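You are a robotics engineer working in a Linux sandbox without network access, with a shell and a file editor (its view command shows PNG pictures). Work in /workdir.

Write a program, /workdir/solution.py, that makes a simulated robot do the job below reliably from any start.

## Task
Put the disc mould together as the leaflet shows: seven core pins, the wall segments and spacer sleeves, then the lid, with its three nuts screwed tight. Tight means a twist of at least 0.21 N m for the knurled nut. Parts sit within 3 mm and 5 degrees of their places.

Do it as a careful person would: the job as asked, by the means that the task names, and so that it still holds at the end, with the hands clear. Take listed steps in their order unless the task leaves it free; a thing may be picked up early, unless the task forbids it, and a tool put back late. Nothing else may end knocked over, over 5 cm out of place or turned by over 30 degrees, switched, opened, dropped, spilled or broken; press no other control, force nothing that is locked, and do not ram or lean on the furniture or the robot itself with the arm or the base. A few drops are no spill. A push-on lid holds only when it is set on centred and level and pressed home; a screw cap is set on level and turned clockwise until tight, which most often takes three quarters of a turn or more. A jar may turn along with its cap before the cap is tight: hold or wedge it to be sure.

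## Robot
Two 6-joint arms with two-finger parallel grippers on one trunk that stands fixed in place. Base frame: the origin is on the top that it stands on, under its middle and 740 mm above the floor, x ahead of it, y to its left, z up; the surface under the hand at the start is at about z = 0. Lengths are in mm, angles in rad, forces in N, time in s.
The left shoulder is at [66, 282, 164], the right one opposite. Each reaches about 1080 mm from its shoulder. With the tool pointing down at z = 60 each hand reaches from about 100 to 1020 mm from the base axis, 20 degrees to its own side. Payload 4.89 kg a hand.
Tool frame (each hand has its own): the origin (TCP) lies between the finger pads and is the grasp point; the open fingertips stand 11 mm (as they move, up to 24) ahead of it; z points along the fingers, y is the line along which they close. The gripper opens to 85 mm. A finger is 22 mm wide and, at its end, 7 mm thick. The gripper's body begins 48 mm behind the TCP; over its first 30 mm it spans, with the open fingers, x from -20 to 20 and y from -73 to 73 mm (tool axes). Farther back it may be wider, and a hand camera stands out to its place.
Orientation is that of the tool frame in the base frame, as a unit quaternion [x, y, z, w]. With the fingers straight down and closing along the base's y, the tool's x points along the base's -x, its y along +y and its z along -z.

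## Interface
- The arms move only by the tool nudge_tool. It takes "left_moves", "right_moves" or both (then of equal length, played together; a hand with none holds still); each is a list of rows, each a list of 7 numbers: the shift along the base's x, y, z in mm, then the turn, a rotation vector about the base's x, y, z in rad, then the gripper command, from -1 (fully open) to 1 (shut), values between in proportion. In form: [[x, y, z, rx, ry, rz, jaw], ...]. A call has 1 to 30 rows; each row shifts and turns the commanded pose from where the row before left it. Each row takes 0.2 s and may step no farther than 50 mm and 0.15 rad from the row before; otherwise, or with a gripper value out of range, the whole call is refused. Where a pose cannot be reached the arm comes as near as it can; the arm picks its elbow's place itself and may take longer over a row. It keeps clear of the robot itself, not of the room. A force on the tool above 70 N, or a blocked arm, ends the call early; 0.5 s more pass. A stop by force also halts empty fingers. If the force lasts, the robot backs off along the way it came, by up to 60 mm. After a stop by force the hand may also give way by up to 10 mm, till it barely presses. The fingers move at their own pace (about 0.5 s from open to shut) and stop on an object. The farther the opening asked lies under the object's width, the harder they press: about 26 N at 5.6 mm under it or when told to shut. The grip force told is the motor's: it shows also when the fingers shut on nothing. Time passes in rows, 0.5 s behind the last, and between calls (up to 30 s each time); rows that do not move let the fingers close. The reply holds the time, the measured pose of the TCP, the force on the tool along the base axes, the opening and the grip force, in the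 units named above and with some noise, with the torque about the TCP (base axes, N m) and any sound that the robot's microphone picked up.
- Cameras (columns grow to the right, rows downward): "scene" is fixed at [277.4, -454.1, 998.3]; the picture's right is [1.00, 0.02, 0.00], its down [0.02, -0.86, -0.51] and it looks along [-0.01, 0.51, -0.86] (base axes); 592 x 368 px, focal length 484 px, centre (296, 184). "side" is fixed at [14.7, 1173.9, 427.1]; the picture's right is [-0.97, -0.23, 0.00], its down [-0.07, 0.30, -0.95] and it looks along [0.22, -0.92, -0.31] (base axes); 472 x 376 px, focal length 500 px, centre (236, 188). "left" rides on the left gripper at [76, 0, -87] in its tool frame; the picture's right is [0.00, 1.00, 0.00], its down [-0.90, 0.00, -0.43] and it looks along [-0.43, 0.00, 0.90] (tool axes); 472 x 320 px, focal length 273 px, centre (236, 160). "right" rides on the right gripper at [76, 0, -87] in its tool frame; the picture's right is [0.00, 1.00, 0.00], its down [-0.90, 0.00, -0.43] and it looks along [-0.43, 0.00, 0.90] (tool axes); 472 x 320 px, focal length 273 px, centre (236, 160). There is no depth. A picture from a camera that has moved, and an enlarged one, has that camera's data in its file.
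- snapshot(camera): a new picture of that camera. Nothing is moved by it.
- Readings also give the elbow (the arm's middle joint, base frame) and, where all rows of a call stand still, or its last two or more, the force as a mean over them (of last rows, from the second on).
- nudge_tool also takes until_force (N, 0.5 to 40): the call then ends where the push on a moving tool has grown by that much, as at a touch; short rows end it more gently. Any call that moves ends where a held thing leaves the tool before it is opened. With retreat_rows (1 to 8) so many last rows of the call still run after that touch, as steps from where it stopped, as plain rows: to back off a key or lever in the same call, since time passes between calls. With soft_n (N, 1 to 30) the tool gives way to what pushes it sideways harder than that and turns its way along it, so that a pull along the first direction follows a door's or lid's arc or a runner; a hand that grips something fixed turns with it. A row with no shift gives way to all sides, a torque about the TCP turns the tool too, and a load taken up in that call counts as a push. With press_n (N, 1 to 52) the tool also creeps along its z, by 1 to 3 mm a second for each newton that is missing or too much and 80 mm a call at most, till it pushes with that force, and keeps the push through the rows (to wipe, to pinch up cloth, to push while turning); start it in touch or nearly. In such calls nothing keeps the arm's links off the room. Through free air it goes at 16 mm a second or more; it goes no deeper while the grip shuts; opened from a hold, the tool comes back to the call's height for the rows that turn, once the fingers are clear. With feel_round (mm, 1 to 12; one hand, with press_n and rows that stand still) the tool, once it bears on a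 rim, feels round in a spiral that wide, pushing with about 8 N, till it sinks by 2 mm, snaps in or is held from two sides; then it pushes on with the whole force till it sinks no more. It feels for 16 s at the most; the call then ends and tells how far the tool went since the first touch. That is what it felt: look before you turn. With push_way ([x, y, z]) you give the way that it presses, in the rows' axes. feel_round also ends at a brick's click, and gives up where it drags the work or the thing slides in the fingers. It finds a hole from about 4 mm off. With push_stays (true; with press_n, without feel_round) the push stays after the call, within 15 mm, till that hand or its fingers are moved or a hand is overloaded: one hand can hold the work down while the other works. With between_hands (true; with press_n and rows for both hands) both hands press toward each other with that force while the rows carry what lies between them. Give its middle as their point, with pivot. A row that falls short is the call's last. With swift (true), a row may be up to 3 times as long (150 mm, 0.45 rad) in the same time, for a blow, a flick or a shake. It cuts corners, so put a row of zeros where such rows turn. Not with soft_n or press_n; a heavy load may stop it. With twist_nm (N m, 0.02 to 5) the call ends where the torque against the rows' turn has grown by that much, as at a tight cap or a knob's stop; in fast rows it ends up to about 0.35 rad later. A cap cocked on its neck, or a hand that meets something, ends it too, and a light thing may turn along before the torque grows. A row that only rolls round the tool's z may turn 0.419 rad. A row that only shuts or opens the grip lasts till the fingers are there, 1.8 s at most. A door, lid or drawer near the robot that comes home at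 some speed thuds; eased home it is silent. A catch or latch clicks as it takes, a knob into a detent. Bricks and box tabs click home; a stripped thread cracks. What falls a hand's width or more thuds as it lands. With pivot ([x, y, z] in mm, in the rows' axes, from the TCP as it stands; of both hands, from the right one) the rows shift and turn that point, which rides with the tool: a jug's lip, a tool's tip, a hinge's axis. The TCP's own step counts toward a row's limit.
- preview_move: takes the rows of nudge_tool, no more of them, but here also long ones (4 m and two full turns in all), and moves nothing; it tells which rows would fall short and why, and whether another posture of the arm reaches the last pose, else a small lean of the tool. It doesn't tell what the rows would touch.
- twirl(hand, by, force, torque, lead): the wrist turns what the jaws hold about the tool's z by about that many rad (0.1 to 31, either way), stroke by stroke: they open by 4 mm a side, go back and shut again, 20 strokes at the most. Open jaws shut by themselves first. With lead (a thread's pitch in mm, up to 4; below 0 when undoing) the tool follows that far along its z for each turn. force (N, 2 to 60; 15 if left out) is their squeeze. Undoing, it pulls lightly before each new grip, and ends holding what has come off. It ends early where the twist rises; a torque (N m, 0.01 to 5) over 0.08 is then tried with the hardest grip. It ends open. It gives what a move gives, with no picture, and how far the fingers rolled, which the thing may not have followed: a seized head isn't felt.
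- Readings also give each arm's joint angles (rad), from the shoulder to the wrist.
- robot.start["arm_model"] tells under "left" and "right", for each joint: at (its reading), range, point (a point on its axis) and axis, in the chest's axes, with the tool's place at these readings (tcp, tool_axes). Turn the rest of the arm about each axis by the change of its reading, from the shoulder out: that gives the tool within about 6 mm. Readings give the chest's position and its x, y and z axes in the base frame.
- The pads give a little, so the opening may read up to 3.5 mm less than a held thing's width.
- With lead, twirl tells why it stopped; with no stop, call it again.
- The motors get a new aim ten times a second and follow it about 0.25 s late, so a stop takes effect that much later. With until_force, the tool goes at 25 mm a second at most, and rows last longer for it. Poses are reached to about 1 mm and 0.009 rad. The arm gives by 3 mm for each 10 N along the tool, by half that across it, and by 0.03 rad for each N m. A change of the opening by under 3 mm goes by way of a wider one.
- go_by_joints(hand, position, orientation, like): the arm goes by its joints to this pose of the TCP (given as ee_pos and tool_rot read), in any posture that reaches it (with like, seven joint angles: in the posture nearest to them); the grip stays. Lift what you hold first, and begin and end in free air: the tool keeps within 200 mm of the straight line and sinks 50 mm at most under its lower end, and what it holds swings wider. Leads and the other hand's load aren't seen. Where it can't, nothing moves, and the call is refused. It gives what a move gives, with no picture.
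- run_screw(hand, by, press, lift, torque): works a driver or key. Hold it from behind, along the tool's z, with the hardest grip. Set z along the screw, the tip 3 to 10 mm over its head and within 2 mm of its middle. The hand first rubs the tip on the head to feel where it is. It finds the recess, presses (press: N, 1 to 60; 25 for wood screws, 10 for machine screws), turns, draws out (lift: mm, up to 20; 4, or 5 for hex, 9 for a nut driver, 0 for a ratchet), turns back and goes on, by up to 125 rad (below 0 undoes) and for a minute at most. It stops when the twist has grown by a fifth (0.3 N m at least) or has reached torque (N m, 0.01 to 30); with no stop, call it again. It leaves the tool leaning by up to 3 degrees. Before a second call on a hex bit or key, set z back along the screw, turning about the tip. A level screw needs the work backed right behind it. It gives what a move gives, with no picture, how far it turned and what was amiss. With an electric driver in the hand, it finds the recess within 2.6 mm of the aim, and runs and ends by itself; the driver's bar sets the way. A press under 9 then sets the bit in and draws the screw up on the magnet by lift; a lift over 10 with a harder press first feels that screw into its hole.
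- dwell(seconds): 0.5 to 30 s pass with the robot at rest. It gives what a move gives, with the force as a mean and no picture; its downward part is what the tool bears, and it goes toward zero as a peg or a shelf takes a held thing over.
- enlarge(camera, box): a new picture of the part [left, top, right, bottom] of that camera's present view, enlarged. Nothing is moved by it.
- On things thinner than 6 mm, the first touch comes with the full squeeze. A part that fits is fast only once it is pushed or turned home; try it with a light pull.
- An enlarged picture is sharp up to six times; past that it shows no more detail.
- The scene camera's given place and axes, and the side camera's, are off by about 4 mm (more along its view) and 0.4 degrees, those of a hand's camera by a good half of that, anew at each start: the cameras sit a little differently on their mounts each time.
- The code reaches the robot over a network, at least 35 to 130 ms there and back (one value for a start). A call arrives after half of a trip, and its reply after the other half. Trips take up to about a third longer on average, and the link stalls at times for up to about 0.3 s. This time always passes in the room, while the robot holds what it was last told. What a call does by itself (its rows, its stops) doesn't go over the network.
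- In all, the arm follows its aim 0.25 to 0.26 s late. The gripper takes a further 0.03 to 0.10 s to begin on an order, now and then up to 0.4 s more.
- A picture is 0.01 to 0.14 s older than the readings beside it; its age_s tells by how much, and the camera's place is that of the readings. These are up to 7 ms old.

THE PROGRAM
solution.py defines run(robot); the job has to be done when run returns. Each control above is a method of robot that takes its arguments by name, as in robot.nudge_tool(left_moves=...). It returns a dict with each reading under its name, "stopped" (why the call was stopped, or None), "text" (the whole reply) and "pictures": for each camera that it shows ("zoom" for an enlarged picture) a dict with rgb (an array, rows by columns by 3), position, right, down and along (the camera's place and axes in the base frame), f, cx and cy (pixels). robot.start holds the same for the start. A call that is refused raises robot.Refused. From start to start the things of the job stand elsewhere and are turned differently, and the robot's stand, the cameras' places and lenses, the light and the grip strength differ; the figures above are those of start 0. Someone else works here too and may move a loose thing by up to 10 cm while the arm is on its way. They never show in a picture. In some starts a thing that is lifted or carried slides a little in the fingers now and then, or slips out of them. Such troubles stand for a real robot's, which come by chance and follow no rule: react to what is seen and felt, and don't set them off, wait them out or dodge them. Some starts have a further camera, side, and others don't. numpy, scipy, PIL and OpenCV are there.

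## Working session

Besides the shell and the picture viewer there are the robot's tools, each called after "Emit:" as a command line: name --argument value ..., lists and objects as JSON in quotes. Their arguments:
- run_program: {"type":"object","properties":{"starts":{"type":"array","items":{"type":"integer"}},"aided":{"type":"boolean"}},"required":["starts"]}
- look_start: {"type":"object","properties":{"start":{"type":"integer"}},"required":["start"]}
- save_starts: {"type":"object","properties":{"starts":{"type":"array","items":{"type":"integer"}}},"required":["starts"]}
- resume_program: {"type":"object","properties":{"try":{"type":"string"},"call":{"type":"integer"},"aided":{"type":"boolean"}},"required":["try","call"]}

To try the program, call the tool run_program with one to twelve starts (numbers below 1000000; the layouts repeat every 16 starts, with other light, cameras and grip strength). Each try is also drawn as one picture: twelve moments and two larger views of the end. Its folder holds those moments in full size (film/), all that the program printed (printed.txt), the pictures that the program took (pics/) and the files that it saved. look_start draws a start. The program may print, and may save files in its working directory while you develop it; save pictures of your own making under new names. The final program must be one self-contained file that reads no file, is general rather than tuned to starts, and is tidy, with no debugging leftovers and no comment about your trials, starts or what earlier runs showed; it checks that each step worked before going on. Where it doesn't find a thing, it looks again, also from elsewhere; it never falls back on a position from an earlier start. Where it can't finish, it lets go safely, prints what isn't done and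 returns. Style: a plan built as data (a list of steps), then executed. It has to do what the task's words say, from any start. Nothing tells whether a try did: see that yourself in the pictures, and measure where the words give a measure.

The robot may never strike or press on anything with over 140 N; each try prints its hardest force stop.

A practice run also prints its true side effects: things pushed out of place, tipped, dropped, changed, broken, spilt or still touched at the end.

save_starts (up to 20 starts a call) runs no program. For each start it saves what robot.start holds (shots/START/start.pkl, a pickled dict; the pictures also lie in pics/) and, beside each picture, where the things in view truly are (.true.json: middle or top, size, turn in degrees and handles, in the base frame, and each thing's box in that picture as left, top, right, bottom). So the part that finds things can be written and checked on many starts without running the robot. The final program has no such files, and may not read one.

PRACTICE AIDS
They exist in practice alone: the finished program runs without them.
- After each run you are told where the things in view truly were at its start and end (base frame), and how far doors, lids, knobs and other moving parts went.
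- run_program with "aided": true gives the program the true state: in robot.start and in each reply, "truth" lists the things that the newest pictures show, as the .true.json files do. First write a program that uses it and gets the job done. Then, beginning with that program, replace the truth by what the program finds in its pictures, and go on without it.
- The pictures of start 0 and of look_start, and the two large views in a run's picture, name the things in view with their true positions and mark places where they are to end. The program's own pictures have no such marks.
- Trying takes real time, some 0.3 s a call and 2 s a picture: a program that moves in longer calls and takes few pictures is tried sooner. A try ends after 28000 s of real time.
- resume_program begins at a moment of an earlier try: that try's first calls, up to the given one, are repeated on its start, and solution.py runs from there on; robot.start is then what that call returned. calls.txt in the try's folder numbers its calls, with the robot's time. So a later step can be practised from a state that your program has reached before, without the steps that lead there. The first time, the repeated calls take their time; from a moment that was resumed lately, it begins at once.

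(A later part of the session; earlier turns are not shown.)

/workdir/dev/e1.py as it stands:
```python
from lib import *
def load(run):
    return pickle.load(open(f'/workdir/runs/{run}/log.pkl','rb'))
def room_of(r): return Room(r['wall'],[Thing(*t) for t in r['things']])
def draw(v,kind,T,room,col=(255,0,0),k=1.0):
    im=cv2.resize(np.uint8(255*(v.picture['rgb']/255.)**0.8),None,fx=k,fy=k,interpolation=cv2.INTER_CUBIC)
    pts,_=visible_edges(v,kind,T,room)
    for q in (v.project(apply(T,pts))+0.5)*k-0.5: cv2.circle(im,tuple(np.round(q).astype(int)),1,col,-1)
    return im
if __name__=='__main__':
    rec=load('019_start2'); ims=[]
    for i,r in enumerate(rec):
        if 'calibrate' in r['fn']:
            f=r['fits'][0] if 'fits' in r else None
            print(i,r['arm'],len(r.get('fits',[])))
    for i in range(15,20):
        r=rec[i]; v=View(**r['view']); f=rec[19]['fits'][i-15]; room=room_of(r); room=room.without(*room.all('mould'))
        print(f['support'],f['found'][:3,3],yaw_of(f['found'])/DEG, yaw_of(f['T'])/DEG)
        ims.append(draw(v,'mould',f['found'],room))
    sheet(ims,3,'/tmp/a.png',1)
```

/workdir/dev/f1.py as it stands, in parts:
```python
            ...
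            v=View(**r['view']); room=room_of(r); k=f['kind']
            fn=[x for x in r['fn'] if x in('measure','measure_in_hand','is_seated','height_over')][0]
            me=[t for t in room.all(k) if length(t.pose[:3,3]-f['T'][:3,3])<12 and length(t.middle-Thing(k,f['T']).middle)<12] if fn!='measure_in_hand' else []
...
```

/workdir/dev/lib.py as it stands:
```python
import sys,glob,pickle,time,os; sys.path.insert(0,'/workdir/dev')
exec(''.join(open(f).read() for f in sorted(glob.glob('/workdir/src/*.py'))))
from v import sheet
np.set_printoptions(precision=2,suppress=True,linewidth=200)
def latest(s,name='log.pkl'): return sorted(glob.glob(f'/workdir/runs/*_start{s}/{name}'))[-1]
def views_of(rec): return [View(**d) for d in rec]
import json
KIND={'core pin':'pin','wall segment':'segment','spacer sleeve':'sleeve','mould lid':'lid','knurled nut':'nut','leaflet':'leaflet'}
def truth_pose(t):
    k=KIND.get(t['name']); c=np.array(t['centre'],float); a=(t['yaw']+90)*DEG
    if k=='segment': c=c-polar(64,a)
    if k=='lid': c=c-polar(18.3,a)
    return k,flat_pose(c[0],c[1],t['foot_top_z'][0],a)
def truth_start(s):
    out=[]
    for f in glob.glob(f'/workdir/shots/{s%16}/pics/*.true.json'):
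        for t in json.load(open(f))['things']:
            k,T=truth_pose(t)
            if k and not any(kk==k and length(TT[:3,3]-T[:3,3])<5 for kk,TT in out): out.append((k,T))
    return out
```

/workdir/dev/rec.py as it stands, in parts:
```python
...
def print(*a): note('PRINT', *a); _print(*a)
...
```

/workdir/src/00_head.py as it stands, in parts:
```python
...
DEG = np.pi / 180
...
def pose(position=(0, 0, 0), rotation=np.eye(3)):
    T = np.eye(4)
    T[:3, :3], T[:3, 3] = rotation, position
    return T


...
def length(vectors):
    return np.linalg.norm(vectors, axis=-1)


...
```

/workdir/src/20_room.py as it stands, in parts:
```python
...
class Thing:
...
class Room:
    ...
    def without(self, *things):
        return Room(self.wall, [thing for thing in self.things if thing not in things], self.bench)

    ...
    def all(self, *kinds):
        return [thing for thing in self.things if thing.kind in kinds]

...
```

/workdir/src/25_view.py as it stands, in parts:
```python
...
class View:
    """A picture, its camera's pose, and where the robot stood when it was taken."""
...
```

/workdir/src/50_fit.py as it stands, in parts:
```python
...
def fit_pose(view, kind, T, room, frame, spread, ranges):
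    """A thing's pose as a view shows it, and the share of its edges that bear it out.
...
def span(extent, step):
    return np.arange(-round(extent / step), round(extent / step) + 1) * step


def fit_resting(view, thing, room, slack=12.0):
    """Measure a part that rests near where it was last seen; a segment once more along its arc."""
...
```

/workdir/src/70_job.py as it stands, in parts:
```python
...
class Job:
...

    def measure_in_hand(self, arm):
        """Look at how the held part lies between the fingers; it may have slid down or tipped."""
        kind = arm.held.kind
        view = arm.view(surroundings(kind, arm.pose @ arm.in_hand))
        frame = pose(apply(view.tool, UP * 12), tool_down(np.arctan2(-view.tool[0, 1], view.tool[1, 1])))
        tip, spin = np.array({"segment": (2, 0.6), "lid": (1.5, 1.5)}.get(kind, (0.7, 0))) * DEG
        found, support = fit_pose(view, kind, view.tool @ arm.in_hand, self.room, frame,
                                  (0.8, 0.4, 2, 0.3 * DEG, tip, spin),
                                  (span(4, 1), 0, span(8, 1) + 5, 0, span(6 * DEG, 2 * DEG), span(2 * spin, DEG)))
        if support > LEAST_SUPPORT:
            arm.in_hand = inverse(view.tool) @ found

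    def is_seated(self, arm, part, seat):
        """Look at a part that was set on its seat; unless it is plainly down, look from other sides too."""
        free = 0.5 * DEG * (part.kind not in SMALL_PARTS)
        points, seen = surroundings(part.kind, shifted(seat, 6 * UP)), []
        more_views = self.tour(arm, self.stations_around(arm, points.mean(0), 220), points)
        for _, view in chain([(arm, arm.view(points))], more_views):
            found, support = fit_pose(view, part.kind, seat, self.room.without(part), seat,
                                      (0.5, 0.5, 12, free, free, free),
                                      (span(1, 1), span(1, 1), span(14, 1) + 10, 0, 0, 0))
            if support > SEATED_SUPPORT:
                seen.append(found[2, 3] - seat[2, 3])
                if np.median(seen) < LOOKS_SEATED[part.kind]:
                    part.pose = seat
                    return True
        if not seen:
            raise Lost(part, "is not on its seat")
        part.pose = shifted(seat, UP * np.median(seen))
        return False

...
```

```bash
cd /workdir/dev; cat f2.py f3.py | head -40; grep -h "HUNT.*segment" ../runs/020_*/log.txt -H | cut -c9-170
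```

```text
import pickle,glob,numpy as np,collections
o=collections.defaultdict(list)
for f in glob.glob('/tmp/f1_*.pkl'):
    for k,v in pickle.load(open(f,'rb')).items(): o[k]+=v
np.set_printoptions(precision=2,suppress=True,linewidth=200)
for k in sorted(o):
    a=np.array([x[:4] for x in o[k]]); ok=a[:,0]>.42
    print(k,len(a),'old',np.percentile(a[ok,0],[0,10,50]),'new',np.percentile(a[ok,1],[0,10,50]),'d',np.percentile(a[ok,2],[50,90,100]),'dz',np.percentile(a[ok,3],[0,100]),'rej',a[~ok,0],a[~ok,1])
import pickle,glob,numpy as np
from e1 import *
o={}
for f in glob.glob('/tmp/f1_*.pkl'):
    for k,v in pickle.load(open(f,'rb')).items(): o.setdefault(k,[]).extend(v)
for x in o['measure','segment']:
    if x[2]>.45: print(x)
020_start32/log.txt: 590.4  287 HUNT #51 segment 3 at [457.8 176.6  25. ] support 0.84 [472.01 173.03  39.45] tilt 6.01 truth [455.0, 173.0, 41.0] t6
020_start32/log.txt: 649.6  309 HUNT #55 segment 3 at [473.1 151.7  25. ] support 0.84 [469.01 156.57  38.49] tilt 6.2 truth [453.0, 161.0, 41.0] t5
020_start32/log.txt: 710.2  331 HUNT #59 segment 3 at [464.9 135.7  25. ] support 0.77 [450.51 139.13  42.14] tilt 7.28 truth [434.0, 142.0, 41.0] t8
020_start32/log.txt: 769.3  351 HUNT #63 segment 3 at [448.3 158.3  25. ] support 0.74 [453.25 142.8   42.19] tilt 6.54 truth [436.0, 145.0, 41.0] t7
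020_start33/log.txt: 588.6  288 HUNT #51 segment 3 at [410.9 -30.   25. ] support 0.89 [399.77 -53.77  44.4 ] tilt 0.47 truth [382.0, -60.0, 44.0] t0
020_start35/log.txt: 601.1  290 HUNT #51 segment 3 at [414.7 -31.5  25. ] support 0.83 [425.36  -9.25  38.86] tilt 0.82 truth [408.0, -5.0, 39.0] t0
020_start35/log.txt: 736.2  352 HUNT #61 segment 3 at [ 477.1 -224.1   25. ] support 0.77 [ 526.19 -320.28   17.41] tilt 1.77 truth [544.0, -327.0, 18.0] t0
020_start37/log.txt: 710.5  350 HUNT #62 segment 3 at [323.8 -63.3  25. ] support 0.7 [338.43 -72.82  30.99] tilt 0.58 truth [348.0, -56.0, 32.0] t0
020_start39/log.txt: 587.4  285 HUNT #53 segment 3 at [363.3 -15.5  25. ] support 0.39 [509.97   9.88  64.76] tilt 32.14 truth [374.0, -73.0, 27.0] t90
020_start39/log.txt: 646.9  305 HUNT #59 segment 3 at [396.82 -74.24  25.  ] support 0.35 [503.75 -16.66  83.61] tilt 13.23 truth [374.0, -73.0, 27.0] t90
020_start39/log.txt: 690.2  316 HUNT #62 segment 3 at [ -2.17 186.48  25.  ] support 0.3 [179.71 219.8   57.96] tilt 32.13 truth [348.0, 156.0, 32.0] t0
020_start39/log.txt: 838.9  383 HUNT #81 segment 3 at [424.17  22.15  25.  ] support 0.39 [413.74 -20.24  40.71] tilt 24.15 truth [444.0, 99.0, 32.0] t0
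020_start39/log.txt: 883.2  393 HUNT #84 segment 3 at [379.5  100.28  25.  ] support 0.35 [508.15  72.83  40.11] tilt 29.4 truth [348.0, 156.0, 32.0] t0
020_start39/log.txt: 920.4  403 HUNT #87 segment 3 at [289.5  100.67  25.  ] support 0.37 [425.01  30.31  86.08] tilt 36.04 truth [348.0, 156.0, 32.0] t0
020_start39/log.txt: 958.3  413 HUNT #90 segment 3 at [ 255. -103.   25.] support 0.33 [309.41 -79.45  69.55] tilt 34.06 truth [374.0, -73.0, 27.0] t90
020_start39/log.txt: 997.5  423 HUNT #93 segment 3 at [469.5  99.9  25. ] support 0.43 [592.28  -0.8   15.28] tilt 33.73 truth [444.0, 99.0, 32.0] t0
020_start39/log.txt:1032.3  433 HUNT #96 segment 3 at [334.84 178.42  25.  ] support 0.35 [448.28 241.83  60.2 ] tilt 33.19 truth [348.0, 156.0, 32.0] t0
020_start39/log.txt:1070.5  443 HUNT #99 segment 3 at [424.84 178.03  25.  ] support 0.34 [559.22 135.08  17.08] tilt 18.96 truth [348.0, 156.0, 32.0] t0
020_start39/log.txt:1111.5  453 HUNT #102 segment 3 at [ 255. -198.   25.] support 0.34 [311.23 -93.47  54.12] tilt 34.3 truth [374.0, -73.0, 27.0] t90
020_start39/log.txt:1151.0  463 HUNT #105 segment 3 at [ 255. -293.   25.] support 0.28 [ 279.49 -175.94   57.25] tilt 35.77 truth [374.0, -73.0, 27.0] t90
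020_start39/log.txt:1186.6  473 HUNT #108 segment 3 at [380.   100.97  25.  ] support 0.31 [516.98 124.64  31.25] tilt 26.69 truth [348.0, 156.0, 32.0] t0
020_start39/log.txt:1246.6  493 HUNT #114 segment 3 at [347.5  -24.12  25.  ] support 0.31 [ 343.1  -101.21   62.85] tilt 25.11 truth [374.0, -73.0, 27.0] t90
020_start39/log.txt:1285.7  499 HUNT #116 segment 2 at [-3.26 93.51 25.  ] support 0.35 [128.81 187.61 114.24] tilt 33.4 truth [348.0, 156.0, 32.0] t0
020_start39/log.txt:1439.0  568 HUNT #135 segment 3 at [390.82 -74.24  25.  ] support 0.35 [505.67 -20.95  87.64] tilt 13.85 truth [374.0, -73.0, 27.0] t90
020_start39/log.txt:1493.3  580 HUNT #138 segment 3 at [ -33.83 -479.52   25.  ] support 0.21 [  31.67 -582.     22.63] tilt 33.79 truth [374.0, -73.0, 27.0] t90
020_start39/log.txt:1535.3  586 HUNT #140 segment 2 at [469.5  99.9  25. ] support 0.52 [609.85 -22.09  28.81] tilt 28.03 truth [444.0, 99.0, 32.0] t0
020_start39/log.txt:1568.6  596 HUNT #143 segment 3 at [334.84 178.42  25.  ] support 0.34 [339.94  20.45  45.09] tilt 19.89 truth [348.0, 156.0, 32.0] t0
020_start39/log.txt:1607.4  606 HUNT #146 segment 3 at [424.17  22.15  25.  ] support 0.38 [511.85  12.53  83.3 ] tilt 30.33 truth [444.0, 99.0, 32.0] t0
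020_start39/log.txt:1647.0  616 HUNT #149 segment 3 at [289.5  100.67  25.  ] support 0.33 [423.98 105.81  84.1 ] tilt 34.68 truth [348.0, 156.0, 32.0] t0
020_start39/log.txt:1687.2  626 HUNT #152 segment 3 at [ 255. -103.   25.] support 0.37 [ 333.25 -138.64   41.3 ] tilt 19.25 truth [374.0, -73.0, 27.0] t90
020_start39/log.txt:1718.8  636 HUNT #155 segment 3 at [ 255. -198.   25.] support 0.35 [ 281.37 -109.12   64.54] tilt 24.81 truth [374.0, -73.0, 27.0] t90
020_start39/log.txt:1749.5  646 HUNT #158 segment 3 at [ 255. -293.   25.] support 0.32 [ 303.27 -156.57   51.85] tilt 31.66 truth [374.0, -73.0, 27.0] t90
020_start41/log.txt: 778.7  342 HUNT #61 segment 3 at [ 322.9 -161.5   25. ] support 0.81 [ 242.43 -160.51   16.19] tilt 3.21 truth [225.0, -158.0, 18.0] t0
020_start42/log.txt: 922.7  394 HUNT #72 segment 3 at [461.7  15.3  25. ] support 0.37 [428.72  81.21  91.57] tilt 11.05 truth [449.0, 7.0, 52.0] t90
020_start42/log.txt: 985.0  414 HUNT #78 segment 3 at [458.18 107.24  25.  ] support 0.35 [387.07  86.12  38.51] tilt 31.52 truth [449.0, 7.0, 52.0] t90
020_start42/log.txt:1139.1  483 HUNT #97 segment 3 at [-30.83 255.48  25.  ] support 0.2 [-35.28 377.49  28.34] tilt 12.65 truth [449.0, 7.0, 52.0] t90
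020_start42/log.txt:1180.7  493 HUNT #100 segment 3 at [379.71   0.13  25.  ] support 0.38 [408.75  66.65  73.96] tilt 28.36 truth [449.0, 7.0, 52.0] t90
020_start42/log.txt:1220.3  503 HUNT #103 segment 3 at [424.65 -77.85  25.  ] support 0.39 [446.95 -72.49  39.47] tilt 26.41 truth [449.0, 7.0, 52.0] t90
020_start42/log.txt:1258.8  513 HUNT #106 segment 3 at [334.76  78.1   25.  ] support 0.35 [359.02 102.61  38.22] tilt 3.69 truth [449.0, 7.0, 52.0] t90
020_start42/log.txt:1293.9  523 HUNT #109 segment 3 at [334.65 -77.78  25.  ] support 0.39 [364.75 -92.5   41.16] tilt 17.54 truth [449.0, 7.0, 52.0] t90
020_start42/log.txt:1334.4  533 HUNT #112 segment 3 at [289.71   0.19  25.  ] support 0.39 [293.73 -28.85  35.87] tilt 36.43 truth [449.0, 7.0, 52.0] t90
020_start42/log.txt:1372.0  543 HUNT #115 segment 3 at [ 255. -205.   25.] support 0.41 [ 405.78 -151.34   85.09] tilt 32.07 truth [361.0, -470.0, 18.0] t0
020_start42/log.txt:1410.6  553 HUNT #118 segment 3 at [ 255. -300.   25.] support 0.32 [ 278.61 -162.25   59.32] tilt 27.14 truth [361.0, -470.0, 18.0] t0
020_start42/log.txt:1457.1  565 HUNT #121 segment 3 at [ 255. -395.   25.] support 0.33 [ 241.22 -531.98  106.85] tilt 34.9 truth [361.0, -470.0, 18.0] t0
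020_start42/log.txt:1511.8  586 HUNT #125 segment 3 at [ 349.4 -447.5   25. ] support 0.91 [ 361.7  -465.69   17.02] tilt 1.24 truth [354.0, -482.0, 18.0] t0
020_start44/log.txt: 641.2  307 HUNT #56 segment 3 at [458.3 168.5  25. ] support 0.88 [462.82 151.26  32.04] tilt 0.11 truth [444.0, 150.0, 32.0] t0
020_start46/log.txt:1175.2  527 HUNT #89 segment 3 at [429.  152.2  25. ] support 0.42 [566.42 156.55  17.4 ] tilt 25.95 truth [444.0, 149.0, 32.0] t0
020_start46/log.txt:1236.1  546 HUNT #95 segment 3 at [ 13.68 109.05  25.  ] support 0.37 [176.88 152.78  63.28] tilt 32.7 truth [412.0, 147.0, 76.0] t43
020_start46/log.txt:1288.2  556 HUNT #98 segment 3 at [-27.5   48.12  25.  ] support 0.33 [151.99 125.03  55.38] tilt 27.3 truth [412.0, 147.0, 76.0] t43
020_start46/log.txt:1439.3  625 HUNT #117 segment 3 at [284.39 -93.21  25.  ] support 0.38 [414.27 -18.59  82.21] tilt 36.31 truth [412.0, 147.0, 76.0] t43
020_start46/log.txt:1471.9  635 HUNT #120 segment 3 at [424.83 228.14  25.  ] support 0.41 [555.18 351.69  25.35] tilt 23.5 truth [444.0, 149.0, 32.0] t0
020_start46/log.txt:1509.0  645 HUNT #123 segment 3 at [424.68  72.26  25.  ] support 0.43 [569.21 154.84  16.2 ] tilt 32.32 truth [444.0, 149.0, 32.0] t0
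020_start46/log.txt:1550.0  655 HUNT #126 segment 3 at [334.83 228.23  25.  ] support 0.38 [341.6  241.46  52.7 ] tilt 23.5 truth [412.0, 147.0, 76.0] t43
020_start46/log.txt:1591.2  665 HUNT #129 segment 3 at [334.68  72.34  25.  ] support 0.35 [306.11 197.2   48.32] tilt 33.56 truth [412.0, 147.0, 76.0] t43
020_start46/log.txt:1621.9  675 HUNT #132 segment 3 at [289.76 150.33  25.  ] support 0.41 [290.27 160.96  32.25] tilt 33.3 truth [412.0, 147.0, 76.0] t43
020_start46/log.txt:1655.2  685 HUNT #135 segment 3 at [ 255. -150.   25.] support 0.35 [350.08 -14.5   28.54] tilt 11.25 truth [365.0, -377.0, 18.0] t0
020_start46/log.txt:1693.7  695 HUNT #138 segment 3 at [ 255. -245.   25.] support 0.3 [ 289.4  -384.74  101.38] tilt 30.69 truth [365.0, -377.0, 18.0] t0
020_start47/log.txt: 585.0  285 HUNT #51 segment 3 at [384.2 -70.2  25. ] support 0.39 [475.85  16.07  52.21] tilt 28.21 truth [408.0, -186.0, 26.0] t90
020_start47/log.txt: 642.4  305 HUNT #57 segment 3 at [ 416.5  -165.12   25.  ] support 0.48 [477.25 -39.83  48.03] tilt 36.65 truth [408.0, -186.0, 26.0] t90
020_start47/log.txt: 691.1  315 HUNT #60 segment 3 at [   6.83 -246.48   25.  ] support 0.41 [ 161.13 -276.32   49.02] tilt 34.63 truth [392.0, -288.0, 18.0] t0
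020_start47/log.txt: 848.6  384 HUNT #79 segment 3 at [-32.81 254.26  25.  ] support 0.2 [-28.8  362.55  32.94] tilt 1.48 truth [408.0, -186.0, 26.0] t90
020_start47/log.txt: 891.9  394 HUNT #82 segment 3 at [380.61   0.17  25.  ] support 0.42 [465.73 -33.32  35.66] tilt 35.08 truth [408.0, -186.0, 26.0] t90
020_start47/log.txt: 927.2  404 HUNT #85 segment 3 at [470.61   0.36  25.  ] support 0.38 [480.13   2.31  38.49] tilt 13.5 truth [408.0, -186.0, 26.0] t90
020_start47/log.txt: 963.0  414 HUNT #88 segment 3 at [290.61  -0.02  25.  ] support 0.37 [381.93   3.95  84.11] tilt 31.96 truth [408.0, -186.0, 26.0] t90
020_start47/log.txt:1000.4  424 HUNT #91 segment 3 at [425.45  78.21  25.  ] support 0.4 [476.15 -29.64  38.14] tilt 7.96 truth [408.0, -186.0, 26.0] t90
020_start47/log.txt:1037.7  434 HUNT #94 segment 3 at [335.45  78.02  25.  ] support 0.39 [327.01  82.63  39.43] tilt 25.71 truth [408.0, -186.0, 26.0] t90
020_start47/log.txt:1071.0  444 HUNT #97 segment 3 at [ 258. -205.   25.] support 0.39 [ 399.49 -109.43   49.36] tilt 36.36 truth [408.0, -186.0, 26.0] t90
020_start47/log.txt:1107.9  454 HUNT #100 segment 3 at [ 258. -300.   25.] support 0.32 [ 273.5  -149.48   57.75] tilt 33.57 truth [392.0, -288.0, 18.0] t0
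020_start47/log.txt:1150.1  465 HUNT #103 segment 3 at [ 258. -395.   25.] support 0.34 [ 250.25 -528.84  113.71] tilt 33.11 truth [392.0, -288.0, 18.0] t0
020_start47/log.txt:1253.3  515 HUNT #112 segment 3 at [380.61   0.17  25.  ] support 0.36 [336.68 -77.82  28.95] tilt 28.42 truth [444.0, 0.0, 32.0] t0
020_start47/log.txt:1311.7  535 HUNT #118 segment 3 at [ 417.76 -167.18   25.  ] support 0.4 [ 403.35 -118.87   49.5 ] tilt 20.93 truth [408.0, -186.0, 26.0] t90
020_start47/log.txt:1465.7  602 HUNT #137 segment 3 at [-33.83 194.52  25.  ] support 0.49 [140.18  92.5   72.5 ] tilt 35.77 truth [348.0, 56.0, 32.0] t0
020_start47/log.txt:1506.5  612 HUNT #140 segment 3 at [425.45  78.21  25.  ] support 0.37 [528.91  47.95  23.3 ] tilt 35.05 truth [444.0, 0.0, 32.0] t0
020_start47/log.txt:1545.5  622 HUNT #143 segment 3 at [335.45  78.02  25.  ] support 0.34 [459.48 112.26  53.47] tilt 30.15 truth [348.0, 56.0, 32.0] t0
020_start47/log.txt:1583.4  632 HUNT #146 segment 3 at [335.77 -77.86  25.  ] support 0.33 [ 443.06 -133.56   55.89] tilt 24.67 truth [408.0, -186.0, 26.0] t90
020_start47/log.txt:1620.8  642 HUNT #149 segment 3 at [425.77 -77.67  25.  ] support 0.43 [577.61 -81.95  23.81] tilt 33.29 truth [444.0, 0.0, 32.0] t0
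020_start47/log.txt:1659.0  652 HUNT #152 segment 3 at [470.61   0.36  25.  ] support 0.38 [428.77 -97.81  62.57] tilt 31.08 truth [444.0, 0.0, 32.0] t0
020_start47/log.txt:1696.5  662 HUNT #155 segment 3 at [290.61  -0.02  25.  ] support 0.37 [344.67 -86.09  34.02] tilt 35.2 truth [348.0, 56.0, 32.0] t0
020_start47/log.txt:1738.1  672 HUNT #158 segment 3 at [ 258. -205.   25.] support 0.37 [ 356.04 -129.2    50.49] tilt 35.83 truth [408.0, -186.0, 26.0] t90
020_start47/log.txt:1778.4  683 HUNT #161 segment 3 at [ 258. -300.   25.] support 0.28 [ 326.88 -219.04   73.66] tilt 20.88 truth [408.0, -186.0, 26.0] t90
020_start47/log.txt:1825.0  698 HUNT #164 segment 3 at [ 258. -395.   25.] support 0.34 [ 245.65 -541.4    95.56] tilt 28.65 truth [408.0, -186.0, 26.0] t90
```

```bash
cd /workdir/dev; cat > f4.py <<'E'
# segment-only regression of single-view fits
from e1 import *
import collections
out=collections.defaultdict(list)
for run in sys.argv[1:]:
    for i,r in enumerate(load(run)):
        for f in r.get('fits',[])[:1]:
            if f['kind']!='segment': continue
            v=View(**r['view']); room=room_of(r); k=f['kind']
            fn=[x for x in r['fn'] if x in('measure','measure_in_hand','is_seated','height_over')][0]
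            me=[t for t in room.all(k) if length(t.pose[:3,3]-f['T'][:3,3])<12 and length(t.middle-Thing(k,f['T']).middle)<12] if fn!='measure_in_hand' else []
            room=room.without(*me); sp=f['spread']
            rg=(span(4,1),0,span(8,1)+5,0,span(6*DEG,2*DEG),span(2*sp[5],DEG)) if fn=='measure_in_hand' else (span(1,1),span(1,1),span(14,1)+10,0,0,0)
            T,s=fit_resting(v,Thing(k,f['T']),room) if fn=='measure' else fit_pose(v,k,f['T'],room,f['frame'],sp,rg)
            out[fn].append((f['support'],s,length(Thing(k,T).middle-Thing(k,f['found']).middle),T[2,3]-f['T'][2,3]))
for fn,a in out.items():
    a=np.array(a); print(fn,len(a),'support was',np.percentile(a[:,0],[0,10,50]),'now',np.percentile(a[:,1],[0,10,50]),'moved',np.percentile(a[:,2],[50,90,100]),'z',np.percentile(a[:,3],[0,50,90,100]))
E
OMP_NUM_THREADS=1 python f4.py 015_start32 015_start33 015_start34 015_start35 015_start37 015_start39 & OMP_NUM_THREADS=1 python f4.py 015_start41 015_start42 015_start43 015_start44 015_start46 015_start47; wait
```

```text
measure 20 support was [0.75 0.77 0.92] now [0.74 0.76 0.91] moved [0.02 0.04 0.11] z [0. 0. 0. 0.]
measure_in_hand 18 support was [0.69 0.7  0.81] now [0.68 0.71 0.8 ] moved [0.1  0.76 1.46] z [-1.92 -0.34  0.88  1.23]
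height_over 18 support was [0.8  0.84 0.89] now [0.8  0.84 0.89] moved [0.01 0.08 0.11] z [-1.93  0.11  1.14  2.82]
measure 22 support was [0.69 0.74 0.91] now [0.69 0.73 0.91] moved [0.02 0.06 0.66] z [-0.  0.  0.  0.]
measure_in_hand 18 support was [0.58 0.65 0.79] now [0.64 0.7  0.81] moved [0.08 0.32 1.47] z [-2.16 -0.17  0.5   1.18]
height_over 18 support was [0.71 0.79 0.92] now [0.71 0.79 0.92] moved [0.01 0.1  0.12] z [-1.61 -0.11  0.95  1.85]
```

```bash
cd /workdir; ls; wc -l src/*.py; cat dev/build.sh; cat dev/t_flip.py; cat dev/t_chaos3.py
```

```text
__pycache__
dev
old
pics
runs
shots
solution.py
src
start0
  180 src/00_head.py
  116 src/10_kin.py
  161 src/20_room.py
  156 src/25_view.py
  228 src/30_arm.py
  149 src/40_find.py
  253 src/50_fit.py
  158 src/55_hunt.py
  193 src/60_grasp.py
  455 src/70_job.py
 2049 total
#!/bin/bash
# dev/build.sh            -> final solution.py
# dev/build.sh x.py ...   -> src + the given dev files
cd /workdir; cat src/*.py "$@" > solution.py; python -m py_compile solution.py


# ---- dev: lay a segment on its back, stand it on its head, and look at its ends in each state
def look_at_ends(job, part, tag):
    for way in (-1, 1):
        end = apply(part.pose, polar(83, way * 57 * DEG, 18))
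        for arm, view in job.look_around(end, 220, end + 38 * BALL):
            pass
        n = len([r for r in REC if 'tag' not in r and r['fn'][0] == 'tour' and r['t'] > T0[0]])
        for r in REC[-n:] if n else []: r['tag'] = (tag, way, part.pose.copy())
    note('ENDS', tag, part.middle, tilt_of(part.pose) / DEG)
T0 = [0]
def wide(job, part, tag):
    n = len(job.look_around(np.r_[part.middle[:2], 25], 380))
    for r in REC[-n:]: r['tag'] = (tag, 0, part.pose.copy())
def trial(job):
    T0[0] = NOW[0]
    part = max(job.room.loose('segment'), key=lambda p: min(p.middle[0], 400) + job.room.without(p).gaps(apply_to_spheres(p.pose, BULK['segment']) + (0, 0, 200, 0)).min() + job.room.without(p).to_things(apply(p.pose, BULK['segment'][:, :3])).min())
    arm = job.arms[1]; job.use(arm)
    arm.travel(arm.viewpoint(part.middle, 260, 0)); job.measure(arm, part)
    look_at_ends(job, part, 'upright')
    part.pose = part.pose @ overturn('segment')
    for tag in ('back', 'head'):
        while True:
            if not job.move_aside(part): raise Gone('no way')
            if abs(tilt_of(part.pose) - np.pi) > 0.3: break
        wide(job, part, tag); look_at_ends(job, part, tag)
PLAN = PLAN[:2] + [Step('trial', trial, tries=1)]


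# ---- dev: deliberate drops over the mould
import random
DROPS = []
_travel2 = Arm.travel
def _drop_travel(arm, goal):
    import inspect
    if not (arm.held and arm.held.kind in DROPS and [f.function for f in inspect.stack()[1:3]] == ['carry_over', 'insert']):
        return _travel2(arm, goal)
    DROPS.remove(arm.held.kind)
    poses = [T for leg in arm.find_way(goal) for run in eased(leg) for T in run]
    mould = arm.room.all('mould')[0].pose[:3, 3]
    reach = {'segment': 150, 'lid': 200}.get(arm.held.kind, 125)
    inside = [i for i, T in enumerate(poses) if length((Thing(arm.held.kind, T @ arm.in_hand).middle - mould)[:2]) < reach]
    stop = random.choice(inside or [len(poses) - 1])
    for i in range(0, stop + 1, 25): arm.send(poses[i:min(i + 25, stop + 1)])
    part, arm.held = arm.held, None
    part.pose = shifted(part.pose, (arm.pose[:3, 3] - part.middle) * (1, 1, 0))
    note('DROP', part.kind, arm.pose[:3, 3] - mould, 'to go', length(arm.pose[:3, 3] - goal[:3, 3]))
    arm.opening = release_opening(arm.grip_width); arm.send([arm.aim]); arm.send([shifted(arm.aim, UP * 10 * i) for i in (1, 2, 3, 3)])
    arm.view(); REC[-1]['dropped'] = part.kind
    raise Lost(part, 'was dropped on purpose')
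Arm.travel = _drop_travel
CHOSEN = []
def choose(job):
    seed = int(abs(job.robot.start['right_contact_force'][0] * 1e3 + job.room.wall * 77)); random.seed(seed)
    CHOSEN.extend((k, random.randrange(STOCK[k])) for k in ('pin', 'segment', 'sleeve', 'lid', 'nut'))
    CHOSEN.append(random.choice([('pin', 6), ('segment', 2), ('sleeve', 2)]))
    note('CHOSEN', CHOSEN)
def maybe(job, kind, slot):
    if (kind, slot) in CHOSEN: CHOSEN.remove((kind, slot)); DROPS.append(kind)
    job.fit_part(kind, slot)
PLAN = PLAN[:2] + [Step('choose', choose)] + [Step(s.aim, maybe, s.arguments, 5) if s.action is Job.fit_part else s for s in PLAN[2:]]
```

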